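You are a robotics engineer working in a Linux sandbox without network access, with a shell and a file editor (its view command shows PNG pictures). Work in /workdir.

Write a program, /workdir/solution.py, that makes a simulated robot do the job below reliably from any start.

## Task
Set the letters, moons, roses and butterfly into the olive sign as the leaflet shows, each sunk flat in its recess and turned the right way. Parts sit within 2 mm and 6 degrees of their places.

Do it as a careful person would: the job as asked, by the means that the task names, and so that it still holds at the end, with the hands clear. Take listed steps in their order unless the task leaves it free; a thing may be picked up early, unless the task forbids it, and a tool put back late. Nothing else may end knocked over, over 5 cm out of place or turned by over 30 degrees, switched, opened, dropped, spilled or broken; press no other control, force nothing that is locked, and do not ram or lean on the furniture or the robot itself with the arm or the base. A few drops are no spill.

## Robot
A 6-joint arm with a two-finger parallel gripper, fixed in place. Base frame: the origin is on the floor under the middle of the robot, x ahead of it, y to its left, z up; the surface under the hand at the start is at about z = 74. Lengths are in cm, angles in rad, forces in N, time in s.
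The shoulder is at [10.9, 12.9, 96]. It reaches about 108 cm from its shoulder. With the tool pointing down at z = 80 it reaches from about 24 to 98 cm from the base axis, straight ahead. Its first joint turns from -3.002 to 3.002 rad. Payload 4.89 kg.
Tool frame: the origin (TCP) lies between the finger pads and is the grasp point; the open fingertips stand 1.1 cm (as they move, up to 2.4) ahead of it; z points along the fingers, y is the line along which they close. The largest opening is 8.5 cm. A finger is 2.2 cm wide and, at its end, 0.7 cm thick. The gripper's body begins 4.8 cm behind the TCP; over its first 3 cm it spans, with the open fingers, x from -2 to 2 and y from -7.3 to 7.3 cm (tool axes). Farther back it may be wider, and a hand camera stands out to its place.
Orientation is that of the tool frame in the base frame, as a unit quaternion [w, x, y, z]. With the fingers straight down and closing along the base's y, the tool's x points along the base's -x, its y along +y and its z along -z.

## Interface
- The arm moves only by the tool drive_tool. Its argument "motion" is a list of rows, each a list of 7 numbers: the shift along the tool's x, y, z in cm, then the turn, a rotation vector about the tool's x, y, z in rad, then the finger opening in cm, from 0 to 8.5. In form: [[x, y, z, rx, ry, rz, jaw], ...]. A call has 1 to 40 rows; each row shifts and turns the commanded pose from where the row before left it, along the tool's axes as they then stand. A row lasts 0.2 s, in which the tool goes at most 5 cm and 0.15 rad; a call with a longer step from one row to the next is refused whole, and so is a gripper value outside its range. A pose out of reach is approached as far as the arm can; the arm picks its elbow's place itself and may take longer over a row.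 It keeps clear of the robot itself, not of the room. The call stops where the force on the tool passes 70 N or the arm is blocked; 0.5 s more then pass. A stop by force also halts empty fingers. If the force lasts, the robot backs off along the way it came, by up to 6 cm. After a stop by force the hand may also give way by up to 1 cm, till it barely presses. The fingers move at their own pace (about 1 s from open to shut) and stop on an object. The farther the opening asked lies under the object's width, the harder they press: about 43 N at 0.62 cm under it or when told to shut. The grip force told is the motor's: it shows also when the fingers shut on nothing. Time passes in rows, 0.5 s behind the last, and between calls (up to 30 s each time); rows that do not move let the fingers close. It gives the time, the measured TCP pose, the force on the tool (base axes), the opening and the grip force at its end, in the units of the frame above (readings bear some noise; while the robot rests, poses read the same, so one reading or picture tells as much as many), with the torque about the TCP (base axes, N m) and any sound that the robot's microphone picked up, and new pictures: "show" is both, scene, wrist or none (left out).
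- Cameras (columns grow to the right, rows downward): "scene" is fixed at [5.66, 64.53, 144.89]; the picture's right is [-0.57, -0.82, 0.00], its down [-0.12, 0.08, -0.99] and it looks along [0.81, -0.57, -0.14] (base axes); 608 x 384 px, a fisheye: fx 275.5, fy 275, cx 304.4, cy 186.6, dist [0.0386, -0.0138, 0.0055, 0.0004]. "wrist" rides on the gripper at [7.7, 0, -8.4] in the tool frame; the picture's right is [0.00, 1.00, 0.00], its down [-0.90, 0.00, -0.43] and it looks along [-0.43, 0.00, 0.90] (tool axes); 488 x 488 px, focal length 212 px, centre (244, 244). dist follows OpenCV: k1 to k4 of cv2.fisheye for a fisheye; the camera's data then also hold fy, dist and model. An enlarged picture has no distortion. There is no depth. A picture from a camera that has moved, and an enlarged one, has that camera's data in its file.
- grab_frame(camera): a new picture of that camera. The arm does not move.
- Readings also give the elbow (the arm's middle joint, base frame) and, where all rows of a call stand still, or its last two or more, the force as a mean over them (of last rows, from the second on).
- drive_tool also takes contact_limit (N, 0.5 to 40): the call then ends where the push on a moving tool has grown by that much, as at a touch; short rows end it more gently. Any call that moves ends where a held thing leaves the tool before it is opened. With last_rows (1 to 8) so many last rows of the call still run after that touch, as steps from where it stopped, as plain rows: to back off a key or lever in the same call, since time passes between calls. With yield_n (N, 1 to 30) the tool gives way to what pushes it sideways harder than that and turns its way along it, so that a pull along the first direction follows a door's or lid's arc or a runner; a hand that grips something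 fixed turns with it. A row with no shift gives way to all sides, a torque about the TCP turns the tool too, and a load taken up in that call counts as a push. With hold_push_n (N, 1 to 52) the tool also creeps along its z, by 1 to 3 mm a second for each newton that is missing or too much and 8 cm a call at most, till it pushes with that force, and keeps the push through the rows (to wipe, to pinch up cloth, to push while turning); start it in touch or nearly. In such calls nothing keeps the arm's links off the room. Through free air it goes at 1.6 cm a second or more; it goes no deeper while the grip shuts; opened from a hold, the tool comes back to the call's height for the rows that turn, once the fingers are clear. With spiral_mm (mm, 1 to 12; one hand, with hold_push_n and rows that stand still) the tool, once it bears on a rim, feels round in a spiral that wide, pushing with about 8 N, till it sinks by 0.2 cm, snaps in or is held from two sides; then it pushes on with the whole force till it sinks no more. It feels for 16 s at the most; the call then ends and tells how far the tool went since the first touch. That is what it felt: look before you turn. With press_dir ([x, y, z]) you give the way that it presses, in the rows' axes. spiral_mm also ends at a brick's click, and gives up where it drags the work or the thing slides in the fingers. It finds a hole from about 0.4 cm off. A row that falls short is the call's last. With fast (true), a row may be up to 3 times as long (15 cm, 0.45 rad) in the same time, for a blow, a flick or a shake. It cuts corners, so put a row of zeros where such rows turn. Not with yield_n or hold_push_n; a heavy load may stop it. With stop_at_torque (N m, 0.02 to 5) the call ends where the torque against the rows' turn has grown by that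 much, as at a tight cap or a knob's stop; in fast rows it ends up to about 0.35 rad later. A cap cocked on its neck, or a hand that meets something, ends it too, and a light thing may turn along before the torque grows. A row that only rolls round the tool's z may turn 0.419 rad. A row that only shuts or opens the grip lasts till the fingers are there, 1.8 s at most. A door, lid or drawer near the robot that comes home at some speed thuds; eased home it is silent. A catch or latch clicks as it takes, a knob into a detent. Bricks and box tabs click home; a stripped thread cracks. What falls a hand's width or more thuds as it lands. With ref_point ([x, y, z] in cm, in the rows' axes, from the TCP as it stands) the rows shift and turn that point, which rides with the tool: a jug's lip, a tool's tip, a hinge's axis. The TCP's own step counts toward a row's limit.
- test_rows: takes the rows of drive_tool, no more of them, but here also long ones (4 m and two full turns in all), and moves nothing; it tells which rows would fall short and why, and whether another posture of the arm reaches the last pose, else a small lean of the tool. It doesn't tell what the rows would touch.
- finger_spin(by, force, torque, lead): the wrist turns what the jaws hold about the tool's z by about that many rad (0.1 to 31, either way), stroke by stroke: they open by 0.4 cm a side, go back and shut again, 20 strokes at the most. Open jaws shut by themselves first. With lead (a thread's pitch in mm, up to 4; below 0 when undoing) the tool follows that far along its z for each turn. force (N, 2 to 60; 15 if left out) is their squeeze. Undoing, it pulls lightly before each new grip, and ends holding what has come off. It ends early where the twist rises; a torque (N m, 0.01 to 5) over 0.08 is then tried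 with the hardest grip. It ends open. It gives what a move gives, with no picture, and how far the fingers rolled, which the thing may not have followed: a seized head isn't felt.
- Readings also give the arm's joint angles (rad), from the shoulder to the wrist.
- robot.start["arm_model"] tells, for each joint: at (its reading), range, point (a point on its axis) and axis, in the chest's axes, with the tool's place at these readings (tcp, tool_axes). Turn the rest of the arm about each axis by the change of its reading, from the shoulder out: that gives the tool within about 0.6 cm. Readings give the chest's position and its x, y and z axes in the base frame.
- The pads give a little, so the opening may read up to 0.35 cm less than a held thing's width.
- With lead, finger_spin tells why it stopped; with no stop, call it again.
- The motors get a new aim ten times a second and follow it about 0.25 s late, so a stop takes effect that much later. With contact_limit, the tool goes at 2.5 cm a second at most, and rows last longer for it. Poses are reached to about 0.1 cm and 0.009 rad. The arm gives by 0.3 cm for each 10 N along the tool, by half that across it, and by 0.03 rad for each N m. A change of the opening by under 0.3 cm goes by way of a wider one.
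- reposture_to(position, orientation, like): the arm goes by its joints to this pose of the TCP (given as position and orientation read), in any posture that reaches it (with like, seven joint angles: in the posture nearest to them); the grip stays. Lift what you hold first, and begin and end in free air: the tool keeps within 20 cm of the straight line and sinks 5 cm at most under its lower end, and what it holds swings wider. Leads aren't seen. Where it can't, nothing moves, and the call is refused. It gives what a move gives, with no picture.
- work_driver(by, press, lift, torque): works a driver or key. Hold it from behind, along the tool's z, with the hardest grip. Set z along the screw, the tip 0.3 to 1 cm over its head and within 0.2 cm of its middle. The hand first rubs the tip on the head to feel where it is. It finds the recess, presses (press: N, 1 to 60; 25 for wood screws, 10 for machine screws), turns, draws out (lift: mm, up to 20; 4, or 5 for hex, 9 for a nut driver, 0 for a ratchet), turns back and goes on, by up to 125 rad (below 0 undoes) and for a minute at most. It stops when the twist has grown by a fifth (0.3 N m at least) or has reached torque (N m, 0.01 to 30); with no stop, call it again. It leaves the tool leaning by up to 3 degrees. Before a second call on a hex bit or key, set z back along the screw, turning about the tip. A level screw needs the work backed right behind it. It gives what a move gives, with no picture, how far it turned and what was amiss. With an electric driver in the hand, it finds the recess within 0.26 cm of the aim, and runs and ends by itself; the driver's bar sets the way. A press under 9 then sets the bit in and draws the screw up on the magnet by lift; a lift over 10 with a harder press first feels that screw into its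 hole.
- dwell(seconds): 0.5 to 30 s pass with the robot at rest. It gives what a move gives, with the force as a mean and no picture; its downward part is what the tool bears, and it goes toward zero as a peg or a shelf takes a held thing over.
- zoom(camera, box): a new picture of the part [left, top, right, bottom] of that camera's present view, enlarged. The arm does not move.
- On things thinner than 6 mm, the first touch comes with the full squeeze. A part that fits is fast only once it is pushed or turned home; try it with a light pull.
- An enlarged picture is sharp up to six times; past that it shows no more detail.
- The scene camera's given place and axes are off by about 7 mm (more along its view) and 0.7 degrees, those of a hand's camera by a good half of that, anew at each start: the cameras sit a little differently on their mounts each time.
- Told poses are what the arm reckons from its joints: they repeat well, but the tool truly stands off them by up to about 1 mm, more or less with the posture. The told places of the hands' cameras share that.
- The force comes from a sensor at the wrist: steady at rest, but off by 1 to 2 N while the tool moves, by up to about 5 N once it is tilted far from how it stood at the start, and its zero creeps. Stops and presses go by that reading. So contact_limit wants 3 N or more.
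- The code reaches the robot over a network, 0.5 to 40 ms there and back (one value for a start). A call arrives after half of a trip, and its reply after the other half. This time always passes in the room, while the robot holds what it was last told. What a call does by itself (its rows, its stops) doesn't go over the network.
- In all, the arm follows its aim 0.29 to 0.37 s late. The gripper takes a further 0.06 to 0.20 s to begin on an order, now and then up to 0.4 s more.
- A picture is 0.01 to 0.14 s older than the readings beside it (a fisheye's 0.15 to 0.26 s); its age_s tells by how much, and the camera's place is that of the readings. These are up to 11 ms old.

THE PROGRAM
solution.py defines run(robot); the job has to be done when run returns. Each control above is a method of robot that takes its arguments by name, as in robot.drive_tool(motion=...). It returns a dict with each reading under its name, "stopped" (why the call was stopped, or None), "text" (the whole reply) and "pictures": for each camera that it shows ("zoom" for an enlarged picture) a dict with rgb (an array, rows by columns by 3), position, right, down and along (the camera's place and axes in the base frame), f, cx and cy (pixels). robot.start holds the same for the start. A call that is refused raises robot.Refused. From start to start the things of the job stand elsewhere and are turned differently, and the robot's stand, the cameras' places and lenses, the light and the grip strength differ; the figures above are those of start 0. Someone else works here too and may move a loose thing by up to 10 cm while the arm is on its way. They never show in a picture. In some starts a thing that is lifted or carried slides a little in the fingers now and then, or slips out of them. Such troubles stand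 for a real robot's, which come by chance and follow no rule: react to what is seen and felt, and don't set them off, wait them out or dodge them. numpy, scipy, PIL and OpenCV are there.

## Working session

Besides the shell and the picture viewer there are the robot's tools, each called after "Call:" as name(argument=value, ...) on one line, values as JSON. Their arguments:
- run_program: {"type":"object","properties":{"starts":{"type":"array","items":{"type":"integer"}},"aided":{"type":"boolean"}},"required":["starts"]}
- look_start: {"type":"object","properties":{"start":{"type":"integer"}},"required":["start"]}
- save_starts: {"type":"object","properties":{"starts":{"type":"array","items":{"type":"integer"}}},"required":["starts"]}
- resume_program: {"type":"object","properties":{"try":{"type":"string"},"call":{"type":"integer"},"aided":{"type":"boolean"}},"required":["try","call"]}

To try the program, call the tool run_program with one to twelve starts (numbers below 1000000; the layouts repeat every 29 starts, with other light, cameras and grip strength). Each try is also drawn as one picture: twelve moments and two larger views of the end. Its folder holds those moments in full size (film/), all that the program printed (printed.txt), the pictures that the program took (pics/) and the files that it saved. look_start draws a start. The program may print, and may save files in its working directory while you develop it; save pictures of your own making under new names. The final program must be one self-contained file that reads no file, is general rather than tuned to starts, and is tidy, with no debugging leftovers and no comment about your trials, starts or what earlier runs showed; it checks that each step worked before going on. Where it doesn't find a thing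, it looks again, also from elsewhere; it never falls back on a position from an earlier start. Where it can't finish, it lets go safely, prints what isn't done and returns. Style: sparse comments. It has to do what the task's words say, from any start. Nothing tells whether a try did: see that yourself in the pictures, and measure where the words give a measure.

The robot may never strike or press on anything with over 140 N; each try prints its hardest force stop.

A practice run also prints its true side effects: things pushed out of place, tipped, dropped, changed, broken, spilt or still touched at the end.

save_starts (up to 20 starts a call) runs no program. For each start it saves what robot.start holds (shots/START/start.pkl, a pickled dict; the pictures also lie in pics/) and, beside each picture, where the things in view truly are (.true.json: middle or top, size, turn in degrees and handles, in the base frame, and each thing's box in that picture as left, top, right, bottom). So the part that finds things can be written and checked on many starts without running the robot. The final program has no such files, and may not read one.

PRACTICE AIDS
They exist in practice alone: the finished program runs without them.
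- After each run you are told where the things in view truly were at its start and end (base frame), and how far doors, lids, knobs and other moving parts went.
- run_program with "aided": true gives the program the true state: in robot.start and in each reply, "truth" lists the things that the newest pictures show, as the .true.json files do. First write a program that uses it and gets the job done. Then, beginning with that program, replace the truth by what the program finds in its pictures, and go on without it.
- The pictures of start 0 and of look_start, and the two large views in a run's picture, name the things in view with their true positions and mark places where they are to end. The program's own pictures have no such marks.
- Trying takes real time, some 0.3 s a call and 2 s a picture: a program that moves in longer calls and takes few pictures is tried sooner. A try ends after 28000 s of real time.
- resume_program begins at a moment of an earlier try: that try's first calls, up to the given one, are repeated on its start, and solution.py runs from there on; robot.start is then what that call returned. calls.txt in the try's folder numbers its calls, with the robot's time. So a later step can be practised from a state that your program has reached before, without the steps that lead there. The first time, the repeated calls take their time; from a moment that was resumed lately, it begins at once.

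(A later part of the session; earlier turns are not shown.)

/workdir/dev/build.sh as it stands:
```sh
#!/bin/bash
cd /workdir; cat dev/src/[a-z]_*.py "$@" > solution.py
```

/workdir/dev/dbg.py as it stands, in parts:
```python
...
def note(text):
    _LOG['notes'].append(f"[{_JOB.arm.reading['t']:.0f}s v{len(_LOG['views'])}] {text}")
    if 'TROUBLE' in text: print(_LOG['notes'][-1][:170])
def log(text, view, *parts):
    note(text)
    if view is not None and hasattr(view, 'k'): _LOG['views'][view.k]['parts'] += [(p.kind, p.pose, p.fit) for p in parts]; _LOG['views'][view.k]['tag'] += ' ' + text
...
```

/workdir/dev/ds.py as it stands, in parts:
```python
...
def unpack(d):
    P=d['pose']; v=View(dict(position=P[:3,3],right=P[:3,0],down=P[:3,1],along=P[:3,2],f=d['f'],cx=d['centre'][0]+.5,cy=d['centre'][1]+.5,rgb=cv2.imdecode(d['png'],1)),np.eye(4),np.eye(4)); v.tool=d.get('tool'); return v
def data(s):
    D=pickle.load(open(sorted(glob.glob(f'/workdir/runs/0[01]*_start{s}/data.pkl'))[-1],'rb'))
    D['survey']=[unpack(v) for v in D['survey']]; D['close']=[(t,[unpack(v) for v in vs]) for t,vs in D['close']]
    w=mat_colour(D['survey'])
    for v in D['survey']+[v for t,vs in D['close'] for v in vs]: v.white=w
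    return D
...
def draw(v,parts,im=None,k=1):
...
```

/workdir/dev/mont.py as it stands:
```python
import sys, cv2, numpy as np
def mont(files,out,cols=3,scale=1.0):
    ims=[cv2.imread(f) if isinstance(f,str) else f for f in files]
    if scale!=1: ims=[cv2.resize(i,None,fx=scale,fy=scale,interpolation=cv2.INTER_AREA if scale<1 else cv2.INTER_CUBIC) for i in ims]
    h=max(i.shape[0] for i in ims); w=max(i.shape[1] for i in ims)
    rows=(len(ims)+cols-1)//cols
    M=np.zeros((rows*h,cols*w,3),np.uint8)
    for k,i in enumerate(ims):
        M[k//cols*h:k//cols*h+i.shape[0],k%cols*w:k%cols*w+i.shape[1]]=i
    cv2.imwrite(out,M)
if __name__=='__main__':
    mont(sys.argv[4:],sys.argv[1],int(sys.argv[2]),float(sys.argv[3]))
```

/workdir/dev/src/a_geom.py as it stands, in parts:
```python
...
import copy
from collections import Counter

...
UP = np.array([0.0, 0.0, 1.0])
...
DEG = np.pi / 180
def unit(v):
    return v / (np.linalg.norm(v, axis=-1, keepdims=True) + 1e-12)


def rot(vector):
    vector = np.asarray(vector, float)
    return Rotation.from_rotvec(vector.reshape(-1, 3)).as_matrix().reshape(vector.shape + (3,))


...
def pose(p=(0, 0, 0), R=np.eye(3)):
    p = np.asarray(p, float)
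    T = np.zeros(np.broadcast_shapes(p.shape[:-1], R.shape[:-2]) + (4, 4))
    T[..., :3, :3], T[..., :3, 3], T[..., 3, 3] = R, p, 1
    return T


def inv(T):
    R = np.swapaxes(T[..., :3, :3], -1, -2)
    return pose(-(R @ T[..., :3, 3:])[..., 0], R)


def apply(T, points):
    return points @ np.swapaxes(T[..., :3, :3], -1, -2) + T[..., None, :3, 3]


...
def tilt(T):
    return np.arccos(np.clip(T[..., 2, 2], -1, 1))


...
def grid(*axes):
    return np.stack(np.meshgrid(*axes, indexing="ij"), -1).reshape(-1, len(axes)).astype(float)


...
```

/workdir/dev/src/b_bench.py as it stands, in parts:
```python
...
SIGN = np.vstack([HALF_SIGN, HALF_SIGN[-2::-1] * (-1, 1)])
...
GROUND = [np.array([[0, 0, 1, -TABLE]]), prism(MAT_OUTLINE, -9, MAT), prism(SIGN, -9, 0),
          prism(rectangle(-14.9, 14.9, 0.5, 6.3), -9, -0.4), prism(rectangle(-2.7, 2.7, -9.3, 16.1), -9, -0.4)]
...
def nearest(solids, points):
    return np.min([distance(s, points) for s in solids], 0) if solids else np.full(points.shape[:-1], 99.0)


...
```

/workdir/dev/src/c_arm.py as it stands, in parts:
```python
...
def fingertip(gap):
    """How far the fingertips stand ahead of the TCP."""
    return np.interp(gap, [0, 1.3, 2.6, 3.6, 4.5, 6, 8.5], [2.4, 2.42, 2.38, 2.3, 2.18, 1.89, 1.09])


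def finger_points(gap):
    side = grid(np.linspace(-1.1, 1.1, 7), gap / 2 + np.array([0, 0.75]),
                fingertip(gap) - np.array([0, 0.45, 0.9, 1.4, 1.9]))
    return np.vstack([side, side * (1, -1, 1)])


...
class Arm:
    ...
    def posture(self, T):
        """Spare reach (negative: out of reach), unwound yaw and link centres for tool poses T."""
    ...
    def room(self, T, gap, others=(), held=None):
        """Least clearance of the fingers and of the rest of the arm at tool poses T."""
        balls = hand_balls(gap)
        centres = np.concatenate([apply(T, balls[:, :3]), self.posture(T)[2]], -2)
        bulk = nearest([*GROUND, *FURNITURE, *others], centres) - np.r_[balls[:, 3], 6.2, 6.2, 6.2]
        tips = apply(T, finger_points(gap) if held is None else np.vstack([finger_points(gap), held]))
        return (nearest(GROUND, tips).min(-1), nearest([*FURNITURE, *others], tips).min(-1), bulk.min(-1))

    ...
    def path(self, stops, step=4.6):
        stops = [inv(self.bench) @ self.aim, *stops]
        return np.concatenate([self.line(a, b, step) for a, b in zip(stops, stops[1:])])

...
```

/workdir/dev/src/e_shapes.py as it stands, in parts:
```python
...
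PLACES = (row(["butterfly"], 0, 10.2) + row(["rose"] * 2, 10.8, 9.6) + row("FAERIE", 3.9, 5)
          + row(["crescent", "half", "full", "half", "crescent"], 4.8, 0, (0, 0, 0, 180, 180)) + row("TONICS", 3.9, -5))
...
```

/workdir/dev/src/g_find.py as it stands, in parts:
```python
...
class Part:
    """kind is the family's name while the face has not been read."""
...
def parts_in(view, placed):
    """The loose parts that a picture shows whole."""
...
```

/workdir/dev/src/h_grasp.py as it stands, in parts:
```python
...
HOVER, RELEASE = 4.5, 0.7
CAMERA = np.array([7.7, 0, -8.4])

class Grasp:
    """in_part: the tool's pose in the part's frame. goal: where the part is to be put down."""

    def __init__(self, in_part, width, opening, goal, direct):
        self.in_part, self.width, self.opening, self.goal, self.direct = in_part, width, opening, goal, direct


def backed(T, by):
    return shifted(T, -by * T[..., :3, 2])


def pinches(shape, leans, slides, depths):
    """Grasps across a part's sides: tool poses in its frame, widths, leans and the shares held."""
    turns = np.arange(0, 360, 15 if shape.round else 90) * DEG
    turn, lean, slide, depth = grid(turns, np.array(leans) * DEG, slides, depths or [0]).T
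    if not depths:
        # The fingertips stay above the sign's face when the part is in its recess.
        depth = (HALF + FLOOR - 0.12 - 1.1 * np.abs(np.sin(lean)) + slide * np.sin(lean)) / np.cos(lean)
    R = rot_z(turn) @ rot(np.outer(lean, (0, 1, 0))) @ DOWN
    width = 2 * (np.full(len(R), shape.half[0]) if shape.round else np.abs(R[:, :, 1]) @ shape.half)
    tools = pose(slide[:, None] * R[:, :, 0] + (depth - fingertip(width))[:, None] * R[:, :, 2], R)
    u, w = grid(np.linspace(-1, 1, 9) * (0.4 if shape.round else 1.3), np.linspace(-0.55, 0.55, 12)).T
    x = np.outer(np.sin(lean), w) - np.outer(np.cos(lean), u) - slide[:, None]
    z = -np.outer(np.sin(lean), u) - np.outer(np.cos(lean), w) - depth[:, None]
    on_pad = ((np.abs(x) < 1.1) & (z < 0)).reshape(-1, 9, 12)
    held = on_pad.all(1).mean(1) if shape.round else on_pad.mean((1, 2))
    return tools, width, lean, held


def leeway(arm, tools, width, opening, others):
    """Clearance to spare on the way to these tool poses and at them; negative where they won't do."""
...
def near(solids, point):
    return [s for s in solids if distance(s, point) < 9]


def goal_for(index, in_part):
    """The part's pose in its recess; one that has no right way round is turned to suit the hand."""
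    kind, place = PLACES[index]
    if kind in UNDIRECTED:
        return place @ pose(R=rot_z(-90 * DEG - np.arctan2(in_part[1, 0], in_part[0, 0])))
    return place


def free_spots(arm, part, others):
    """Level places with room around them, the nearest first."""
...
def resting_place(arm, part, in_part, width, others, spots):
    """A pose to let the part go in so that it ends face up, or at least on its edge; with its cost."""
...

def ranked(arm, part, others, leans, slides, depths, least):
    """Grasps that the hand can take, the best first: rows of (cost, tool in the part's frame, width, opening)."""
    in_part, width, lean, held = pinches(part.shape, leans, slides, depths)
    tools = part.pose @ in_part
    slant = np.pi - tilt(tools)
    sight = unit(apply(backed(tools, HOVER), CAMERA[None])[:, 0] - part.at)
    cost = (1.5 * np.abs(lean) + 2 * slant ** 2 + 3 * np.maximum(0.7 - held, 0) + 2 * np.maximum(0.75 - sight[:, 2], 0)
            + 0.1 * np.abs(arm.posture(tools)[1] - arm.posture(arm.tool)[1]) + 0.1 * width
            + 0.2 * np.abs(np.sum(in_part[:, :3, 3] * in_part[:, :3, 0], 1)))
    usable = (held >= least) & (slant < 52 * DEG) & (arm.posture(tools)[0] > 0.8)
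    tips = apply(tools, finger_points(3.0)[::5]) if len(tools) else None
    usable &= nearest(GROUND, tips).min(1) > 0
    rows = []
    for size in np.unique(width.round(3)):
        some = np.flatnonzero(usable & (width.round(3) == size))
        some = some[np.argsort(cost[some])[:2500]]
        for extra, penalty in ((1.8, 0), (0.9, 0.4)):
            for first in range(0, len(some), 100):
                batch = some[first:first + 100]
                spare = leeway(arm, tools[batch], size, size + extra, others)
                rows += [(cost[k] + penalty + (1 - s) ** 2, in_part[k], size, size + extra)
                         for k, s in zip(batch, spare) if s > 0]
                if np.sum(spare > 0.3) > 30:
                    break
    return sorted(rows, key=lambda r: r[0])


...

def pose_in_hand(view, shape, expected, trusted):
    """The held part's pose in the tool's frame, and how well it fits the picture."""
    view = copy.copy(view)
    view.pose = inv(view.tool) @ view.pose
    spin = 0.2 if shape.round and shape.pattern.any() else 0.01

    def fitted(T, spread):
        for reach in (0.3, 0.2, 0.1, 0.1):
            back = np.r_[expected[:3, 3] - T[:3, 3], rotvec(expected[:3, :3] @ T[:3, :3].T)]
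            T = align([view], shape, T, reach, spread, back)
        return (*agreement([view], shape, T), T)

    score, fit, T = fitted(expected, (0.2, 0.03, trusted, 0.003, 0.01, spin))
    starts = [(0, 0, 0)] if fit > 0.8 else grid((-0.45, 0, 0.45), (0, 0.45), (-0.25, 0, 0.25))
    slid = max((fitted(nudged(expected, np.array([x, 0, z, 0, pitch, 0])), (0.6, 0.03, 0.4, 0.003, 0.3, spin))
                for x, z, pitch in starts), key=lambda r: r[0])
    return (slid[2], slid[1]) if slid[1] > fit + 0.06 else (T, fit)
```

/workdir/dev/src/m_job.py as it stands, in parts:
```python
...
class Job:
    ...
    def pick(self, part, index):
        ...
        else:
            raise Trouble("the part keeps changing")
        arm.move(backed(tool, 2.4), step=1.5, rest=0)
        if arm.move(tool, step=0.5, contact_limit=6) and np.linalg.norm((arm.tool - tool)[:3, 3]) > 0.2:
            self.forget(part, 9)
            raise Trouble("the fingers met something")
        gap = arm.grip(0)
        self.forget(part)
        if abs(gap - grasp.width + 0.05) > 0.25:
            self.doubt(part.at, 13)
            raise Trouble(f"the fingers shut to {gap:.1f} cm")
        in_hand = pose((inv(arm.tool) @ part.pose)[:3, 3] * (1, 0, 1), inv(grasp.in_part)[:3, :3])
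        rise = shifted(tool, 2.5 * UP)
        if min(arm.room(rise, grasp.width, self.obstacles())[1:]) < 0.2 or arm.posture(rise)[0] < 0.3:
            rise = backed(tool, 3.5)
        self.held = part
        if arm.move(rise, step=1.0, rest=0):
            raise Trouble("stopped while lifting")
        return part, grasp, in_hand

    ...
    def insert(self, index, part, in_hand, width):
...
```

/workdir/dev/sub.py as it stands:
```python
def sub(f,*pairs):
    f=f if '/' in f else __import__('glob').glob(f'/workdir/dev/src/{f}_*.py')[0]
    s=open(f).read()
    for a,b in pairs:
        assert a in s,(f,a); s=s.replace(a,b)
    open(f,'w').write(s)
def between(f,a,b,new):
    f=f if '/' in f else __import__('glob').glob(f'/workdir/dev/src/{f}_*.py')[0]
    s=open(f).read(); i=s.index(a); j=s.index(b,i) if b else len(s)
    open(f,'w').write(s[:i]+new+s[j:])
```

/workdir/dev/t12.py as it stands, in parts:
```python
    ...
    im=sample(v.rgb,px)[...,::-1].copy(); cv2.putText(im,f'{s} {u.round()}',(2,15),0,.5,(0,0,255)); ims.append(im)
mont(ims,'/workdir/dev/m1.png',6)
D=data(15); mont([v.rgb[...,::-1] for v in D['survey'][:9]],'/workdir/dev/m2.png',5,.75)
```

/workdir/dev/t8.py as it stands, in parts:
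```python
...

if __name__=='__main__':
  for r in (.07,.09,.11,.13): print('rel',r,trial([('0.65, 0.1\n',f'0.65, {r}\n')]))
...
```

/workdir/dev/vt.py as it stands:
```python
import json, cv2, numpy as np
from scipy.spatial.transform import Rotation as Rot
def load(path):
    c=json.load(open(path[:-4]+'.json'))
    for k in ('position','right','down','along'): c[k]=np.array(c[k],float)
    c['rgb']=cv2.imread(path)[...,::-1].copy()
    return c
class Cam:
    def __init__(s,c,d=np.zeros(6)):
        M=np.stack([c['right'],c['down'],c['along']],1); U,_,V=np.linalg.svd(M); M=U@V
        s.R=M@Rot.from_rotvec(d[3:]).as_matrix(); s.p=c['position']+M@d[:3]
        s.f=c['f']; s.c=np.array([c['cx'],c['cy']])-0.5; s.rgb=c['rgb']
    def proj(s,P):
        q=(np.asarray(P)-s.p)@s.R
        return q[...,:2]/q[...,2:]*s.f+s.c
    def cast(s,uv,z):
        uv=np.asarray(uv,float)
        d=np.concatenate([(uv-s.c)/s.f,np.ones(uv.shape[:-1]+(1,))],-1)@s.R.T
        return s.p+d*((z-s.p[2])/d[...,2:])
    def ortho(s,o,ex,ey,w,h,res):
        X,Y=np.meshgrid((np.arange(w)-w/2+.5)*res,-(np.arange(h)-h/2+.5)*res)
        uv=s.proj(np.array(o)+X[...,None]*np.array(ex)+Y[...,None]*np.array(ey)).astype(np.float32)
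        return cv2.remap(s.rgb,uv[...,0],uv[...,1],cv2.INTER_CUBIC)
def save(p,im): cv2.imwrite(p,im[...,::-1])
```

```bash
cd /workdir; cat > dev/t14.py <<'E'
from t4 import *
class R: pass
for s,xy in ((15,(25.6,30.1)),(18,(30.5,20))):
    D=data(s); r=R(); r.start=D['start']; arm=Arm(r); arm.bench=D['bench']
    p=min((p for v in D['survey'] for p in parts_in(v,[])),key=lambda p:np.linalg.norm(p.at[:2]-xy)-p.fit)
    print(s,p.kind,p.pose.round(2),arm.base)
    G,w,lean,held=pinches(p.shape,range(-60,61,10),(0,),[.2]); T=p.pose@G
    for k in range(len(G)):
        if arm.posture(T[k])[0]>-3: print(k//13,round(lean[k]/DEG),'slant',round(180-tilt(T[k])/DEG),'reach',arm.posture(T[k])[0].round(1),arm.posture(backed(T[k],4.5))[0].round(1),np.round(arm.room(T[k],w[k]+.9),1))
E
python dev/t14.py
```

```text
15 E [[ 0.96 -0.29  0.   25.62]
 [ 0.29  0.96 -0.   30.07]
 [-0.    0.    1.   -1.85]
 [ 0.    0.    0.    1.  ]] [ 22.5378296  -63.65727163  19.50938206]
0 -60 slant 60 reach 2.0 2.9 [-0.4  1.6 -8.3]
0 -50 slant 50 reach 2.6 3.3 [-0.3  1.7 -7.2]
0 -40 slant 40 reach 2.6 3.1 [-0.1  1.7 -6.8]
0 -30 slant 30 reach 2.1 2.5 [ 0.   1.9 -5.9]
0 -20 slant 20 reach 1.3 1.4 [ 0.2  2.1 -4.1]
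0 -10 slant 10 reach 0.2 0.0 [ 0.3  2.3 -3.5]
0 0 slant 0 reach -1.3 -1.7 [ 0.5  2.6 -3.2]
0 10 slant 10 reach -2.9 -3.6 [ 0.3  2.6 -3.1]
1 -60 slant 60 reach 14.2 18.3 [-0.4  1.8 -9. ]
1 -50 slant 50 reach 14.1 17.8 [-0.3  1.8 -4.1]
1 -40 slant 40 reach 12.8 15.8 [-0.2  1.8  0.1]
1 -30 slant 30 reach 10.3 12.5 [-0.   1.7 -0.2]
1 -20 slant 20 reach 7.0 8.3 [ 0.2  1.7 -0.7]
1 -10 slant 10 reach 3.1 3.5 [ 0.3  1.7 -1.3]
1 0 slant 0 reach -1.3 -1.7 [ 0.5  1.7 -1.9]
2 -10 slant 10 reach -2.9 -3.6 [0.3 2.6 1.9]
2 0 slant 0 reach -1.3 -1.7 [ 0.5  2.6 -0.3]
2 10 slant 10 reach 0.2 0.0 [ 0.3  2.3 -2.8]
2 20 slant 20 reach 1.3 1.4 [ 0.2  2.1 -4.1]
2 30 slant 30 reach 2.1 2.5 [ 0.   1.9 -5.9]
2 40 slant 40 reach 2.6 3.1 [-0.1  1.7 -6.8]
2 50 slant 50 reach 2.6 3.3 [-0.3  1.7 -7.2]
2 60 slant 60 reach 2.0 2.9 [-0.4  1.6 -7.8]
3 0 slant 0 reach -1.3 -1.7 [ 0.5  1.7 -1.9]
3 10 slant 10 reach 3.1 3.5 [ 0.3  1.7 -1.3]
3 20 slant 20 reach 7.0 8.3 [ 0.2  1.7 -0.7]
3 30 slant 30 reach 7.9 8.2 [-0.   1.7 -0.2]
3 40 slant 40 reach 7.4 7.8 [-0.2  1.8  0.1]
3 50 slant 50 reach 6.5 6.9 [-0.3  1.8 -4.1]
3 60 slant 60 reach 5.1 5.5 [-0.4  1.8 -9. ]
18 E [[-0.63  0.78 -0.   30.48]
 [-0.72 -0.59  0.36 19.96]
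 [ 0.28  0.23  0.93 -1.18]
 [ 0.    0.    0.    1.  ]] [-30.51478741 -62.76336456  19.52017125]
0 40 slant 27 reach -0.8 0.9 [0.1 3.6 1. ]
0 50 slant 36 reach 2.1 2.0 [-0.   3.7  0.7]
0 60 slant 45 reach 2.7 2.6 [-0.2  3.8  0.4]
2 -60 slant 45 reach 4.5 7.9 [-0.2  3.8  0.1]
2 -50 slant 36 reach 2.3 4.9 [-0.   3.7  0.7]
2 -40 slant 27 reach -0.8 0.9 [0.1 3.6 1. ]
```

```bash
cd /workdir; python - <<'E'
import sys; sys.path.insert(0,'/workdir/dev')
from sub import *
between('h','class Grasp:','def backed','''# in_part: the tool's pose in the part's frame; square: the same once the squeeze has squared the part.
Grasp = namedtuple("Grasp", "cost in_part square width opening goal direct", defaults=(None, False))


''')
sub('a',('import Counter','import Counter, namedtuple'))
between('h','def ranked','def pose_in_hand','''def ranked(arm, part, others, candidates, skews=((0, 0, 0),)):
    """The grasps among the candidates that the hand has reach and room for, the best first."""
    pick, skew = grid(np.flatnonzero(candidates[3] > 0.25), range(len(skews))).astype(int).T
    square, width, lean, held = (column[pick] for column in candidates)
    skew, tip = np.array(skews)[skew] * DEG, pose(np.outer(fingertip(width), UP))
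    in_part = square @ tip @ pose(R=rot(skew)) @ inv(tip)
    tools = part.pose @ in_part
    slant = np.pi - tilt(tools)
    spare, yaw, _ = arm.posture(tools)
    sight = unit(apply(backed(tools, HOVER), CAMERA[None])[:, 0] - part.at)
    cost = (1.5 * np.abs(lean) + 2 * slant ** 2 + 3 * np.maximum(0.7 - held, 0) + 2 * np.maximum(0.75 - sight[:, 2], 0)
            + 0.1 * np.abs(yaw - arm.posture(arm.tool)[1]) + 0.1 * width + np.abs(skew) @ (4, 0, 2)
            + 0.2 * np.abs(np.sum(square[:, :3, 3] * square[:, :3, 0], 1)))
    usable = (slant < 52 * DEG) & (spare > 0.8) & (nearest(GROUND, apply(tools, finger_points(3.0)[::5])).min(1) > 0)
    grasps = []
    for size in np.unique(width.round(3)):
        some = np.flatnonzero(usable & (width.round(3) == size))
        some = some[np.argsort(cost[some])[:4000]]
        for extra, penalty in ((2.6, 0), (2, 0.4)) if skew.any() else ((1.8, 0), (0.9, 0.4)):
            for first in range(0, len(some), 100):
                batch = some[first:first + 100]
                spare = leeway(arm, tools[batch], size, size + extra, others)
                grasps += [Grasp(cost[k] + penalty + (1 - s) ** 2, in_part[k], square[k], size, size + extra)
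                           for k, s in zip(batch, spare) if s > 0]
                if np.sum(spare > 0.3) > 30:
                    break
    return sorted(grasps, key=lambda grasp: grasp.cost)


def plan_grasp(arm, part, index, others):
    """A grasp that takes the part straight to its recess, else one that lays it somewhere handier."""
    around = near(others, part.at)
    if part.kind == PLACES[index][0] and tilt(part.pose) < 60 * DEG:
        for grasp in ranked(arm, part, around, pinches(part.shape, (0, 7, -7, 14, -14), (0, 0.4, -0.4)))[:40]:
            goal = goal_for(index, grasp.in_part)
            tool = (goal @ grasp.in_part)[None]
            if leeway(arm, tool, grasp.width, grasp.width + RELEASE, near(others, goal[:3, 3]))[0] > 0:
                return grasp._replace(goal=goal, direct=True)
    spots, plans = free_spots(arm, part, others), []
    candidates = pinches(part.shape, range(-180, 180, 10), (0, 0.4, -0.4, 0.8, -0.8), (-0.2, 0, 0.2, 0.45, 0.7))
    for skews in ([(0, 0, 0)], grid((0, 9, -9, 18, -18), [0], [0] if part.shape.round else (0, 12, -12, 24, -24))):
        for grasp in ranked(arm, part, around, candidates, skews)[:200]:
            found = len(plans) < 12 and resting_place(arm, part, grasp.square, grasp.width, others, spots)
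            if found:
                plans.append(grasp._replace(cost=grasp.cost + found[1], goal=found[0]))
        if plans:
            return min(plans, key=lambda grasp: grasp.cost)
    return None


''')
sub('h',('slides, depths):\n    """Grasps across','slides, depths=()):\n    """Grasps across'),('held = on_pad.all(1).mean(1) if shape.round','held = on_pad.all(1).mean(1) - 0.1 if shape.round'))
sub('m',('if abs(gap - grasp.width + 0.05) > 0.25:','if not grasp.width - 0.3 < gap < max(grasp.width + 0.2, grasp.opening - 1.6):'),('inv(grasp.in_part)[:3, :3])','grasp.square[:3, :3].T)'))
E
dev/build.sh; python dev/t13.py 15 18; dev/build.sh dev/dbg.py
```

```text
15 n17: 
   E [26. 30.] t0 lean 9 open+2.6 -> [27. 12.] t0 lean 9; butterfly/t0/b14 S/t0/b7
   I [-32.  17.] t0 lean 20 open+1.8 -> [-27. -21.] t15 lean 5; crescent/t0/b7
   NONE moon [ 16.9 -13.6  -1.8] t0;
   R [-12. -15.] t90 lean 30 open+1.8 -> [-12. -21.] t28 lean 32; 3s
18 n20:  butterfly/t0/b7 I/t32/b7 E/t0/b7 S/t23/b0 C/t37/b0 A/t44/b0
   E [31. 20.] t23 lean 35 open+1.8 -> [ 27. -24.] t28 lean 22; 1s
```

Call:
run_program(starts=[0], aided=true)

```text
start 0: the program ran to its end; ended at 1530 s after 789 calls; force stops 0; side effects: none; picture: runs/011_start0/film.png
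truly, at the start (base frame, cm): letter f tile middle [50.1, -13.6, 74.6], turned -13.0 degrees; letter a tile middle [78.0, -17.5, 75.7], turned 108.0 degrees; letter e tile middle [62.9, 40.8, 75.7], turned 176.0 degrees; letter r tile middle [51.0, 41.3, 74.6], turned 82.0 degrees; letter i tile middle [78.1, 30.3, 75.7], turned -58.0 degrees; letter e tile middle [67.3, -3.7, 75.7], turned -161.0 degrees; letter t tile middle [66.8, -20.3, 75.3], turned -179.0 degrees; letter o tile middle [80.0, -11.5, 75.7], turned -31.0 degrees; letter n tile middle [99.8, 40.4, 74.6], turned -60.0 degrees; letter i tile middle [86.0, 37.5, 75.7], turned 16.0 degrees; letter c tile middle [91.3, 48.2, 74.6], turned -3.0 degrees; letter s tile middle [56.9, 35.4, 75.7], turned 87.0 degrees; crescent moon middle [73.7, 37.6, 75.7], turned -94.0 degrees; half moon middle [53.4, 22.6, 75.2], turned 146.0 degrees; full moon middle [71.7, -13.1, 75.7], turned 157.0 degrees; half moon middle [68.5, 32.2, 75.7], turned 123.0 degrees
truly, at the end (base frame, cm): letter f tile middle [72.7, 23.3, 76.7], turned -88.0 degrees; letter a tile middle [72.8, 19.4, 76.7], turned -88.0 degrees; letter e tile middle [72.9, 15.5, 76.7], turned -88.0 degrees; letter r tile middle [73.1, 11.7, 76.7], turned -88.0 degrees; letter i tile middle [63.1, 11.3, 76.7], turned -89.0 degrees; letter e tile middle [73.2, 3.8, 76.7], turned -88.0 degrees; letter t tile middle [62.7, 23.1, 76.7], turned -89.0 degrees; letter o tile middle [62.8, 19.1, 76.7], turned -88.0 degrees; letter n tile middle [99.8, 40.4, 74.6], turned -60.0 degrees; letter i tile middle [73.2, 7.8, 76.7], turned 92.0 degrees; letter c tile middle [63.2, 7.4, 76.7], turned -88.0 degrees; letter s tile middle [62.7, 3.6, 77.0],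 turned -90.0 degrees; crescent moon middle [67.7, 23.0, 76.7], turned -95.0 degrees; half moon middle [67.8, 18.2, 76.7], turned -87.0 degrees; full moon middle [68.0, 13.4, 76.7], turned -180.0 degrees; half moon middle [68.1, 8.6, 76.7], turned 92.0 degrees
[400s v56] TROUBLE 13 crescent: the part is gone (None)
[510s v71] TROUBLE 16 N: no room for the fingers (None)
[510s v71] TROUBLE 16 N: no room for the fingers (None)
[510s v71] TROUBLE 16 N: no room for the fingers (None)
[510s v71] TROUBLE 16 N: no room for the fingers (None)
[510s v71] TROUBLE 16 N: no room for the fingers (None)
[510s v71] TROUBLE 16 N: no room for the fingers (None)
[510s v71] TROUBLE 16 N: no room for the fingers (None)
[510s v71] TROUBLE 16 N: no room for the fingers (None)
[510s v71] TROUBLE 16 N: no room for the fingers (None)
[510s v71] TROUBLE 16 N: no room for the fingers (None)
[510s v71] TROUBLE 16 N: no room for the fingers (None)
[510s v71] TROUBLE 16 N: no room for the fingers (None)
[510s v71] TROUBLE 16 N: no room for the fingers (None)
[510s v71] TROUBLE 16 N: no room for the fingers (None)
[602s v81] TROUBLE 19 S: the part slipped out (stopped in row 6: the force on the tool changed by as much as was asked; the commanded pose now lies on the row's line, as 
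[683s v89] TROUBLE 19 S: the part does not go in (None)
[760s v95] TROUBLE 19 S: the part does not go in (None)
[839s v102] TROUBLE 19 S: the part does not go in (None)
[917s v108] TROUBLE 19 S: the part does not go in (None)
[943s v111] TROUBLE 19 S: stopped on the way (stopped in row 23: the held thing left the tool; the commanded pose is now the measured one)
[1020s v119] TROUBLE 19 S: the part does not go in (None)
[1095s v125] TROUBLE 19 S: the part does not go in (None)
[1122s v128] TROUBLE 19 S: stopped on the way (stopped in row 25: the held thing left the tool; the commanded pose is now the measured one)
[1200s v136] TROUBLE 19 S: the part does not go in (None)
[1279s v143] TROUBLE 19 S: the part does not go in (None)
[1356s v149] TROUBLE 19 S: the part does not go in (None)
[1435s v156] TROUBLE 19 S: the part does not go in (None)
[1513s v162] TROUBLE 19 S: the part does not go in (None)
Not done: N, S
sim 1530s real 1902s cpu 55s views 163
```

```bash
cd /workdir; cut -c1-150 runs/011_start0/notes.txt | grep -v 'no room' | head -120
```

```text
[65s v12] survey t 65 I crescent half O T A E full N C I F crescent S E R tile rose rose half tile butterfly
[77s v13] pick 0 butterfly at [24.  17.8 -0.8] tilt 0 direct True
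[87s v14]   land -0.15 off [0.03 0.04] F [0.5, -0.2, 0.6]
[87s v14] ins 0 butterfly fit 0.72 h -0.15
[90s v15] chk 0 butterfly fit 0.78 off [-0.01 -0.05] tilt 0.3 turn 0.1
[106s v18] pick 1 rose at [ 10.  -25.9  -1.8] tilt 0 direct True
[114s v19]   land 0.28 off [-0.01 -0.01] F [-0.2, 0.6, -0.8]
[118s v19]   wiggle -0.00 off [0.01 0.03] F [-0.2, 0.7, 2.7]
[118s v19] ins 1 rose fit 0.88 h -0.00
[121s v20] chk 1 rose fit 0.91 off [0.02 0.05] tilt 3.2 turn -0.0
[130s v21] pick 2 rose at [ -7.7 -19.5  -1.8] tilt 0 direct True
[137s v22]   land 0.01 off [-0.02 -0.  ] F [-0.1, 0.2, 0.3]
[137s v22] ins 2 rose fit 0.85 h 0.01
[140s v23] chk 2 rose fit 0.89 off [-0.    0.02] tilt 2.9 turn 0.0
[149s v24] pick 3 F at [ 27.1 -17.7  -1.9] tilt 0 direct True
[157s v25]   land 0.32 off [0.04 0.06] F [0.5, 0.8, 0.4]
[161s v25]   wiggle -0.01 off [-0.03 -0.  ] F [0.0, 0.5, 3.1]
[161s v25] ins 3 F fit 0.90 h -0.01
[164s v26] chk 3 F fit 0.83 off [-0.02 -0.07] tilt 1.2 turn -0.1
[173s v27] pick 4 A at [31.  10.2 -0.7] tilt 0 direct True
[183s v28]   land 0.32 off [0.08 0.  ] F [0.7, -1.3, 0.8]
[187s v28]   wiggle 0.04 off [0.02 0.02] F [0.2, -0.4, 2.7]
[187s v28] ins 4 A fit 0.84 h 0.04
[191s v29] chk 4 A fit 0.90 off [-0.12 -0.12] tilt 2.1 turn -0.0
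[200s v30] pick 5 E at [-27.3  -4.7  -0.7] tilt 0 direct True
[213s v31]   land 0.24 off [-0.04  0.09] F [0.6, 1.0, -0.9]
[217s v31]   wiggle -0.01 off [-0.06  0.08] F [0.5, 0.3, 3.0]
[217s v31] ins 5 E fit 0.92 h -0.01
[220s v32] chk 5 E fit 0.85 off [-0.07 -0.15] tilt 1.2 turn -0.2
[230s v33] pick 6 R at [-27.9 -16.7  -1.9] tilt 0 direct True
[240s v34]   land 0.26 off [0.1  0.03] F [0.6, -0.8, 0.5]
[244s v34]   wiggle -0.01 off [0.07 0.03] F [2.2, -1.8, 1.8]
[244s v34] ins 6 R fit 0.85 h -0.01
[248s v35] chk 6 R fit 0.89 off [-0.11 -0.16] tilt 1.1 turn 0.4
[257s v36] pick 7 I at [-24.   18.3  -0.7] tilt 0 direct True
[265s v37]   land 0.29 off [0.1  0.04] F [-0.3, -1.2, -0.7]
[269s v37]   wiggle -0.01 off [0.1  0.05] F [-1.3, -2.4, 2.7]
[269s v37] ins 7 I fit 0.85 h -0.01
[272s v38] chk 7 I fit 0.86 off [-0.16 -0.1 ] tilt 2.0 turn 0.3
[280s v39] pick 8 E at [17.2 -0.4 -0.7] tilt 0 direct True
[294s v40]   land 0.24 off [0.02 0.14] F [0.6, -0.5, -0.6]
[298s v40]   wiggle 0.00 off [0.03 0.13] F [2.7, -1.1, 1.9]
[298s v40] ins 8 E fit 0.91 h 0.00
[301s v41] chk 8 E fit 0.91 off [-0.14 -0.12] tilt 0.8 turn 0.1
[310s v42] pick 9 crescent at [-24.1   6.   -0.8] tilt 0 direct True
[316s v43]   land 0.34 off [ 0.02 -0.01] F [0.1, 0.2, 0.1]
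[321s v43]   wiggle -0.04 off [0.04 0.08] F [3.8, 0.7, 2.1]
[321s v43] ins 9 crescent fit 0.89 h -0.04
[324s v44] chk 9 crescent fit 0.89 off [-0.11 -0.16] tilt 1.9 turn -2.5
[344s v47] pick 10 half at [ -9.1 -14.3  -1.3] tilt 27 direct True
[354s v48]   land -0.00 off [-0.02  0.04] F [-0.2, 0.2, 0.7]
[354s v48] ins 10 half fit 0.94 h -0.00
[357s v49] chk 10 half fit 0.87 off [-0.06 -0.1 ] tilt 1.8 turn 1.6
[366s v50] pick 11 full at [26.6  3.9 -0.8] tilt 0 direct True
[372s v51]   land 0.21 off [-0.02  0.03] F [-0.5, 0.0, -0.4]
[376s v51]   wiggle -0.00 off [0.03 0.02] F [0.0, 0.6, -0.2]
[376s v51] ins 11 full fit 0.90 h -0.00
[380s v52] chk 11 full fit 0.85 off [-0.1  -0.09] tilt 0.2 turn 0.0
[388s v53] pick 12 half at [-18.7   0.8  -0.8] tilt 0 direct True
[395s v54]   land -0.01 off [-0.06  0.09] F [0.2, 0.3, 0.6]
[395s v54] ins 12 half fit 0.92 h -0.01
[398s v55] chk 12 half fit 0.87 off [0.09 0.09] tilt 0.6 turn 0.6
[400s v56] TROUBLE 13 crescent: the part is gone (None)
[411s v58] pick 13 crescent at [  5.3 -21.9  -1.9] tilt 0 direct True
[420s v59]   land 0.33 off [-0.08  0.02] F [0.5, 0.1, 0.4]
[424s v59]   wiggle -0.06 off [ 0.03 -0.  ] F [2.5, -1.0, 2.2]
[424s v59] ins 13 crescent fit 0.83 h -0.06
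[427s v60] chk 13 crescent fit 0.88 off [0.08 0.16] tilt 2.9 turn 1.8
[440s v63] pick 14 T at [33.8 -1.  -1.2] tilt 35 direct False
[457s v65] pick 14 T at [26.8 -0.1 -0.7] tilt 0 direct True
[465s v66]   land 0.38 off [-0.04 -0.03] F [0.4, 0.4, 0.4]
[469s v66]   wiggle 0.00 off [0.06 0.13] F [4.5, -3.0, 2.2]
[469s v66] ins 14 T fit 0.91 h 0.00
[472s v67] chk 14 T fit 0.92 off [-0.13 -0.17] tilt 0.9 turn -0.0
[482s v68] pick 15 O at [25.  12.3 -0.8] tilt 0 direct True
[488s v69]   land 0.38 off [-0.04  0.11] F [0.0, 0.9, 0.4]
[493s v69]   wiggle 0.37 off [-0.06  0.12] F [0.7, 0.2, 10.9]
[493s v69] ins 15 O fit 0.84 h 0.37
[498s v70]   land 0.41 off [0.   0.04] F [0.2, 0.6, 0.4]
[502s v70]   wiggle 0.38 off [-0.03  0.11] F [-0.7, 1.3, 11.4]
[506s v70]   wiggle 0.02 off [0.11 0.06] F [0.3, -2.3, 2.7]
[506s v70] ins 15 O fit 0.86 h 0.02
[510s v71] chk 15 O fit 0.90 off [-0.15 -0.11] tilt 0.9 turn 0.2
[525s v72] pick 17 I at [-16.8  10.4  -0.7] tilt 0 direct True
[531s v73]   land 0.32 off [-0.01  0.04] F [-1.2, 0.5, 0.0]
[535s v73]   wiggle 0.01 off [-0.03 -0.  ] F [-0.4, 0.5, 2.4]
[535s v73] ins 17 I fit 0.93 h 0.01
[538s v74] chk 17 I fit 0.88 off [-0.16 -0.06] tilt 1.4 turn -0.1
[551s v75] pick 18 C at [-34.6  23.6  -1.9] tilt 0 direct False
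[568s v77] pick 18 C at [-27.    8.9  -0.7] tilt 0 direct True
[576s v78]   land 0.29 off [ 0.11 -0.  ] F [-0.1, 0.0, 0.4]
[580s v78]   wiggle -0.01 off [ 0.08 -0.02] F [0.5, -3.1, 2.6]
[580s v78] ins 18 C fit 0.88 h -0.01
[584s v79] chk 18 C fit 0.90 off [-0.16 -0.14] tilt 2.2 turn 0.1
[592s v80] pick 19 S at [-21.9 -10.8  -0.7] tilt 0 direct True
[602s v81] TROUBLE 19 S: the part slipped out (stopped in row 6: the force on the tool changed by as much as was asked; the commanded pose now lies on
[625s v85] pick 19 S at [ 9.8 -4.6  0.4] tilt 0 direct True
[634s v86]   land 0.50 off [-0.07 -0.04] F [0.0, 0.3, 0.5]
[639s v86]   wiggle 0.48 off [0.02 0.1 ] F [0.2, 1.4, 13.7]
[639s v86] ins 19 S fit 0.75 h 0.48
[644s v87]   land 0.41 off [-0.02 -0.05] F [0.2, 0.5, 0.6]
[648s v87]   wiggle 0.36 off [0.03 0.04] F [-0.2, -0.1, 11.2]
[653s v87]   wiggle 0.37 off [-0.02  0.01] F [-2.4, 0.5, 11.6]
[653s v87] ins 19 S fit 0.78 h 0.37
[658s v88]   land 0.45 off [-0.   -0.01] F [-0.4, 0.0, 1.1]
[663s v88]   wiggle 0.41 off [0.03 0.05] F [-0.5, -0.1, 11.4]
[667s v88]   wiggle 0.42 off [-0.02  0.03] F [-2.7, 0.7, 11.8]
[667s v88] ins 19 S fit 0.77 h 0.42
[672s v89]   land 0.40 off [ 0.01 -0.01] F [0.2, 0.3, 0.2]
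[677s v89]   wiggle 0.39 off [0.02 0.1 ] F [-0.3, -0.4, 12.1]
[681s v89]   wiggle 0.40 off [-0.06  0.1 ] F [-0.7, 2.7, 11.5]
[681s v89] ins 19 S fit 0.78 h 0.40
[683s v89] TROUBLE 19 S: the part does not go in (None)
[703s v91] pick 19 S at [20.8 -6.  -0.7] tilt 0 direct True
[712s v92]   land 0.38 off [-0.07  0.04] F [0.1, 0.2, 0.3]
[716s v92]   wiggle 0.38 off [-0.    0.08] F [-0.4, -0.1, 11.5]
[716s v92] ins 19 S fit 0.88 h 0.38
[722s v93]   land 0.43 off [-0.07  0.03] F [0.1, 0.3, 0.4]
[726s v93]   wiggle 0.41 off [-0.04  0.07] F [0.2, -0.5, 11.4]
[730s v93]   wiggle 0.40 off [-0.08  0.08] F [-2.3, 1.3, 12.1]
```

View /workdir/runs/011_start0/film.png

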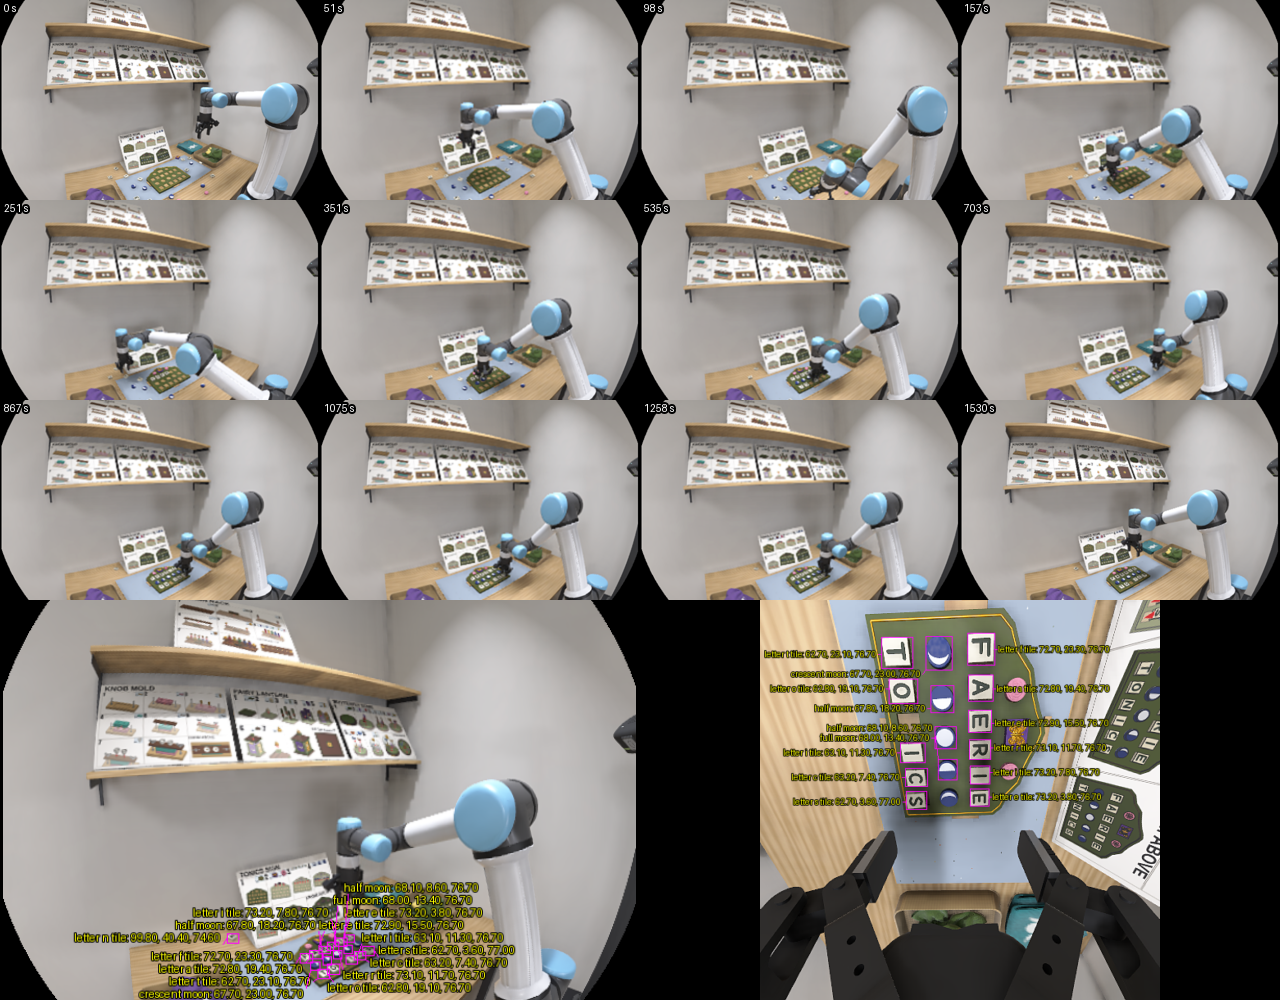

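```bash
cd /workdir
cat > dev/lv.py <<'E'
from ds import *
def runlog(name):
    L=pickle.load(open(glob.glob(f'/workdir/runs/{name}*/log.pkl')[0],'rb'))
    return L
def getview(L,k):
    d=L['views'][k]; v=unpack(d); v.white=d['white']; v.told=d['told']; v.clear=np.float32(np.unpackbits(d['clear'])[:488*488].reshape(488,488)); v.d=d
    return v
def show(L,ks,out='/workdir/dev/m1.png',cols=4,scale=1,raw=False,last=False):
    ims=[]
    for k in ks:
        v=getview(L,k); ps=[Part(a,T,0,f) for a,T,f in v.d['parts']]
        im=draw(v,[] if raw else ps[-1:] if last else ps); cv2.putText(im,f"{k} {v.d['tag'][:44]}",(4,16),0,.55,(255,255,255),3); cv2.putText(im,f"{k} {v.d['tag'][:44]}",(4,16),0,.55,(0,0,0),1)
        if not raw: cv2.drawContours(im,cv2.findContours(np.uint8(v.clear<.5),0,1)[0],-1,(0,255,255),1)
        ims.append(im)
    mont(ims,out,cols,scale)
if __name__=='__main__':
    L=runlog(sys.argv[1]); ks=[]
    for a in sys.argv[2:]:
        if a[0].isdigit(): ks+=list(range(int(a.split('-')[0]),int(a.split('-')[-1])+1))
    ks=[k for k in ks if k<len(L['views'])]
    cols=4 if len(ks)<=12 else 6 if len(ks)<=24 else 8
    show(L,ks,cols=cols,scale={4:.85,6:.62,8:.48}[cols],raw='raw' in sys.argv,last='last' in sys.argv)
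E
python dev/lv.py 011 12 13 14 41 42 43 58 59 79 80 81 85
```

```text
(no output)
```

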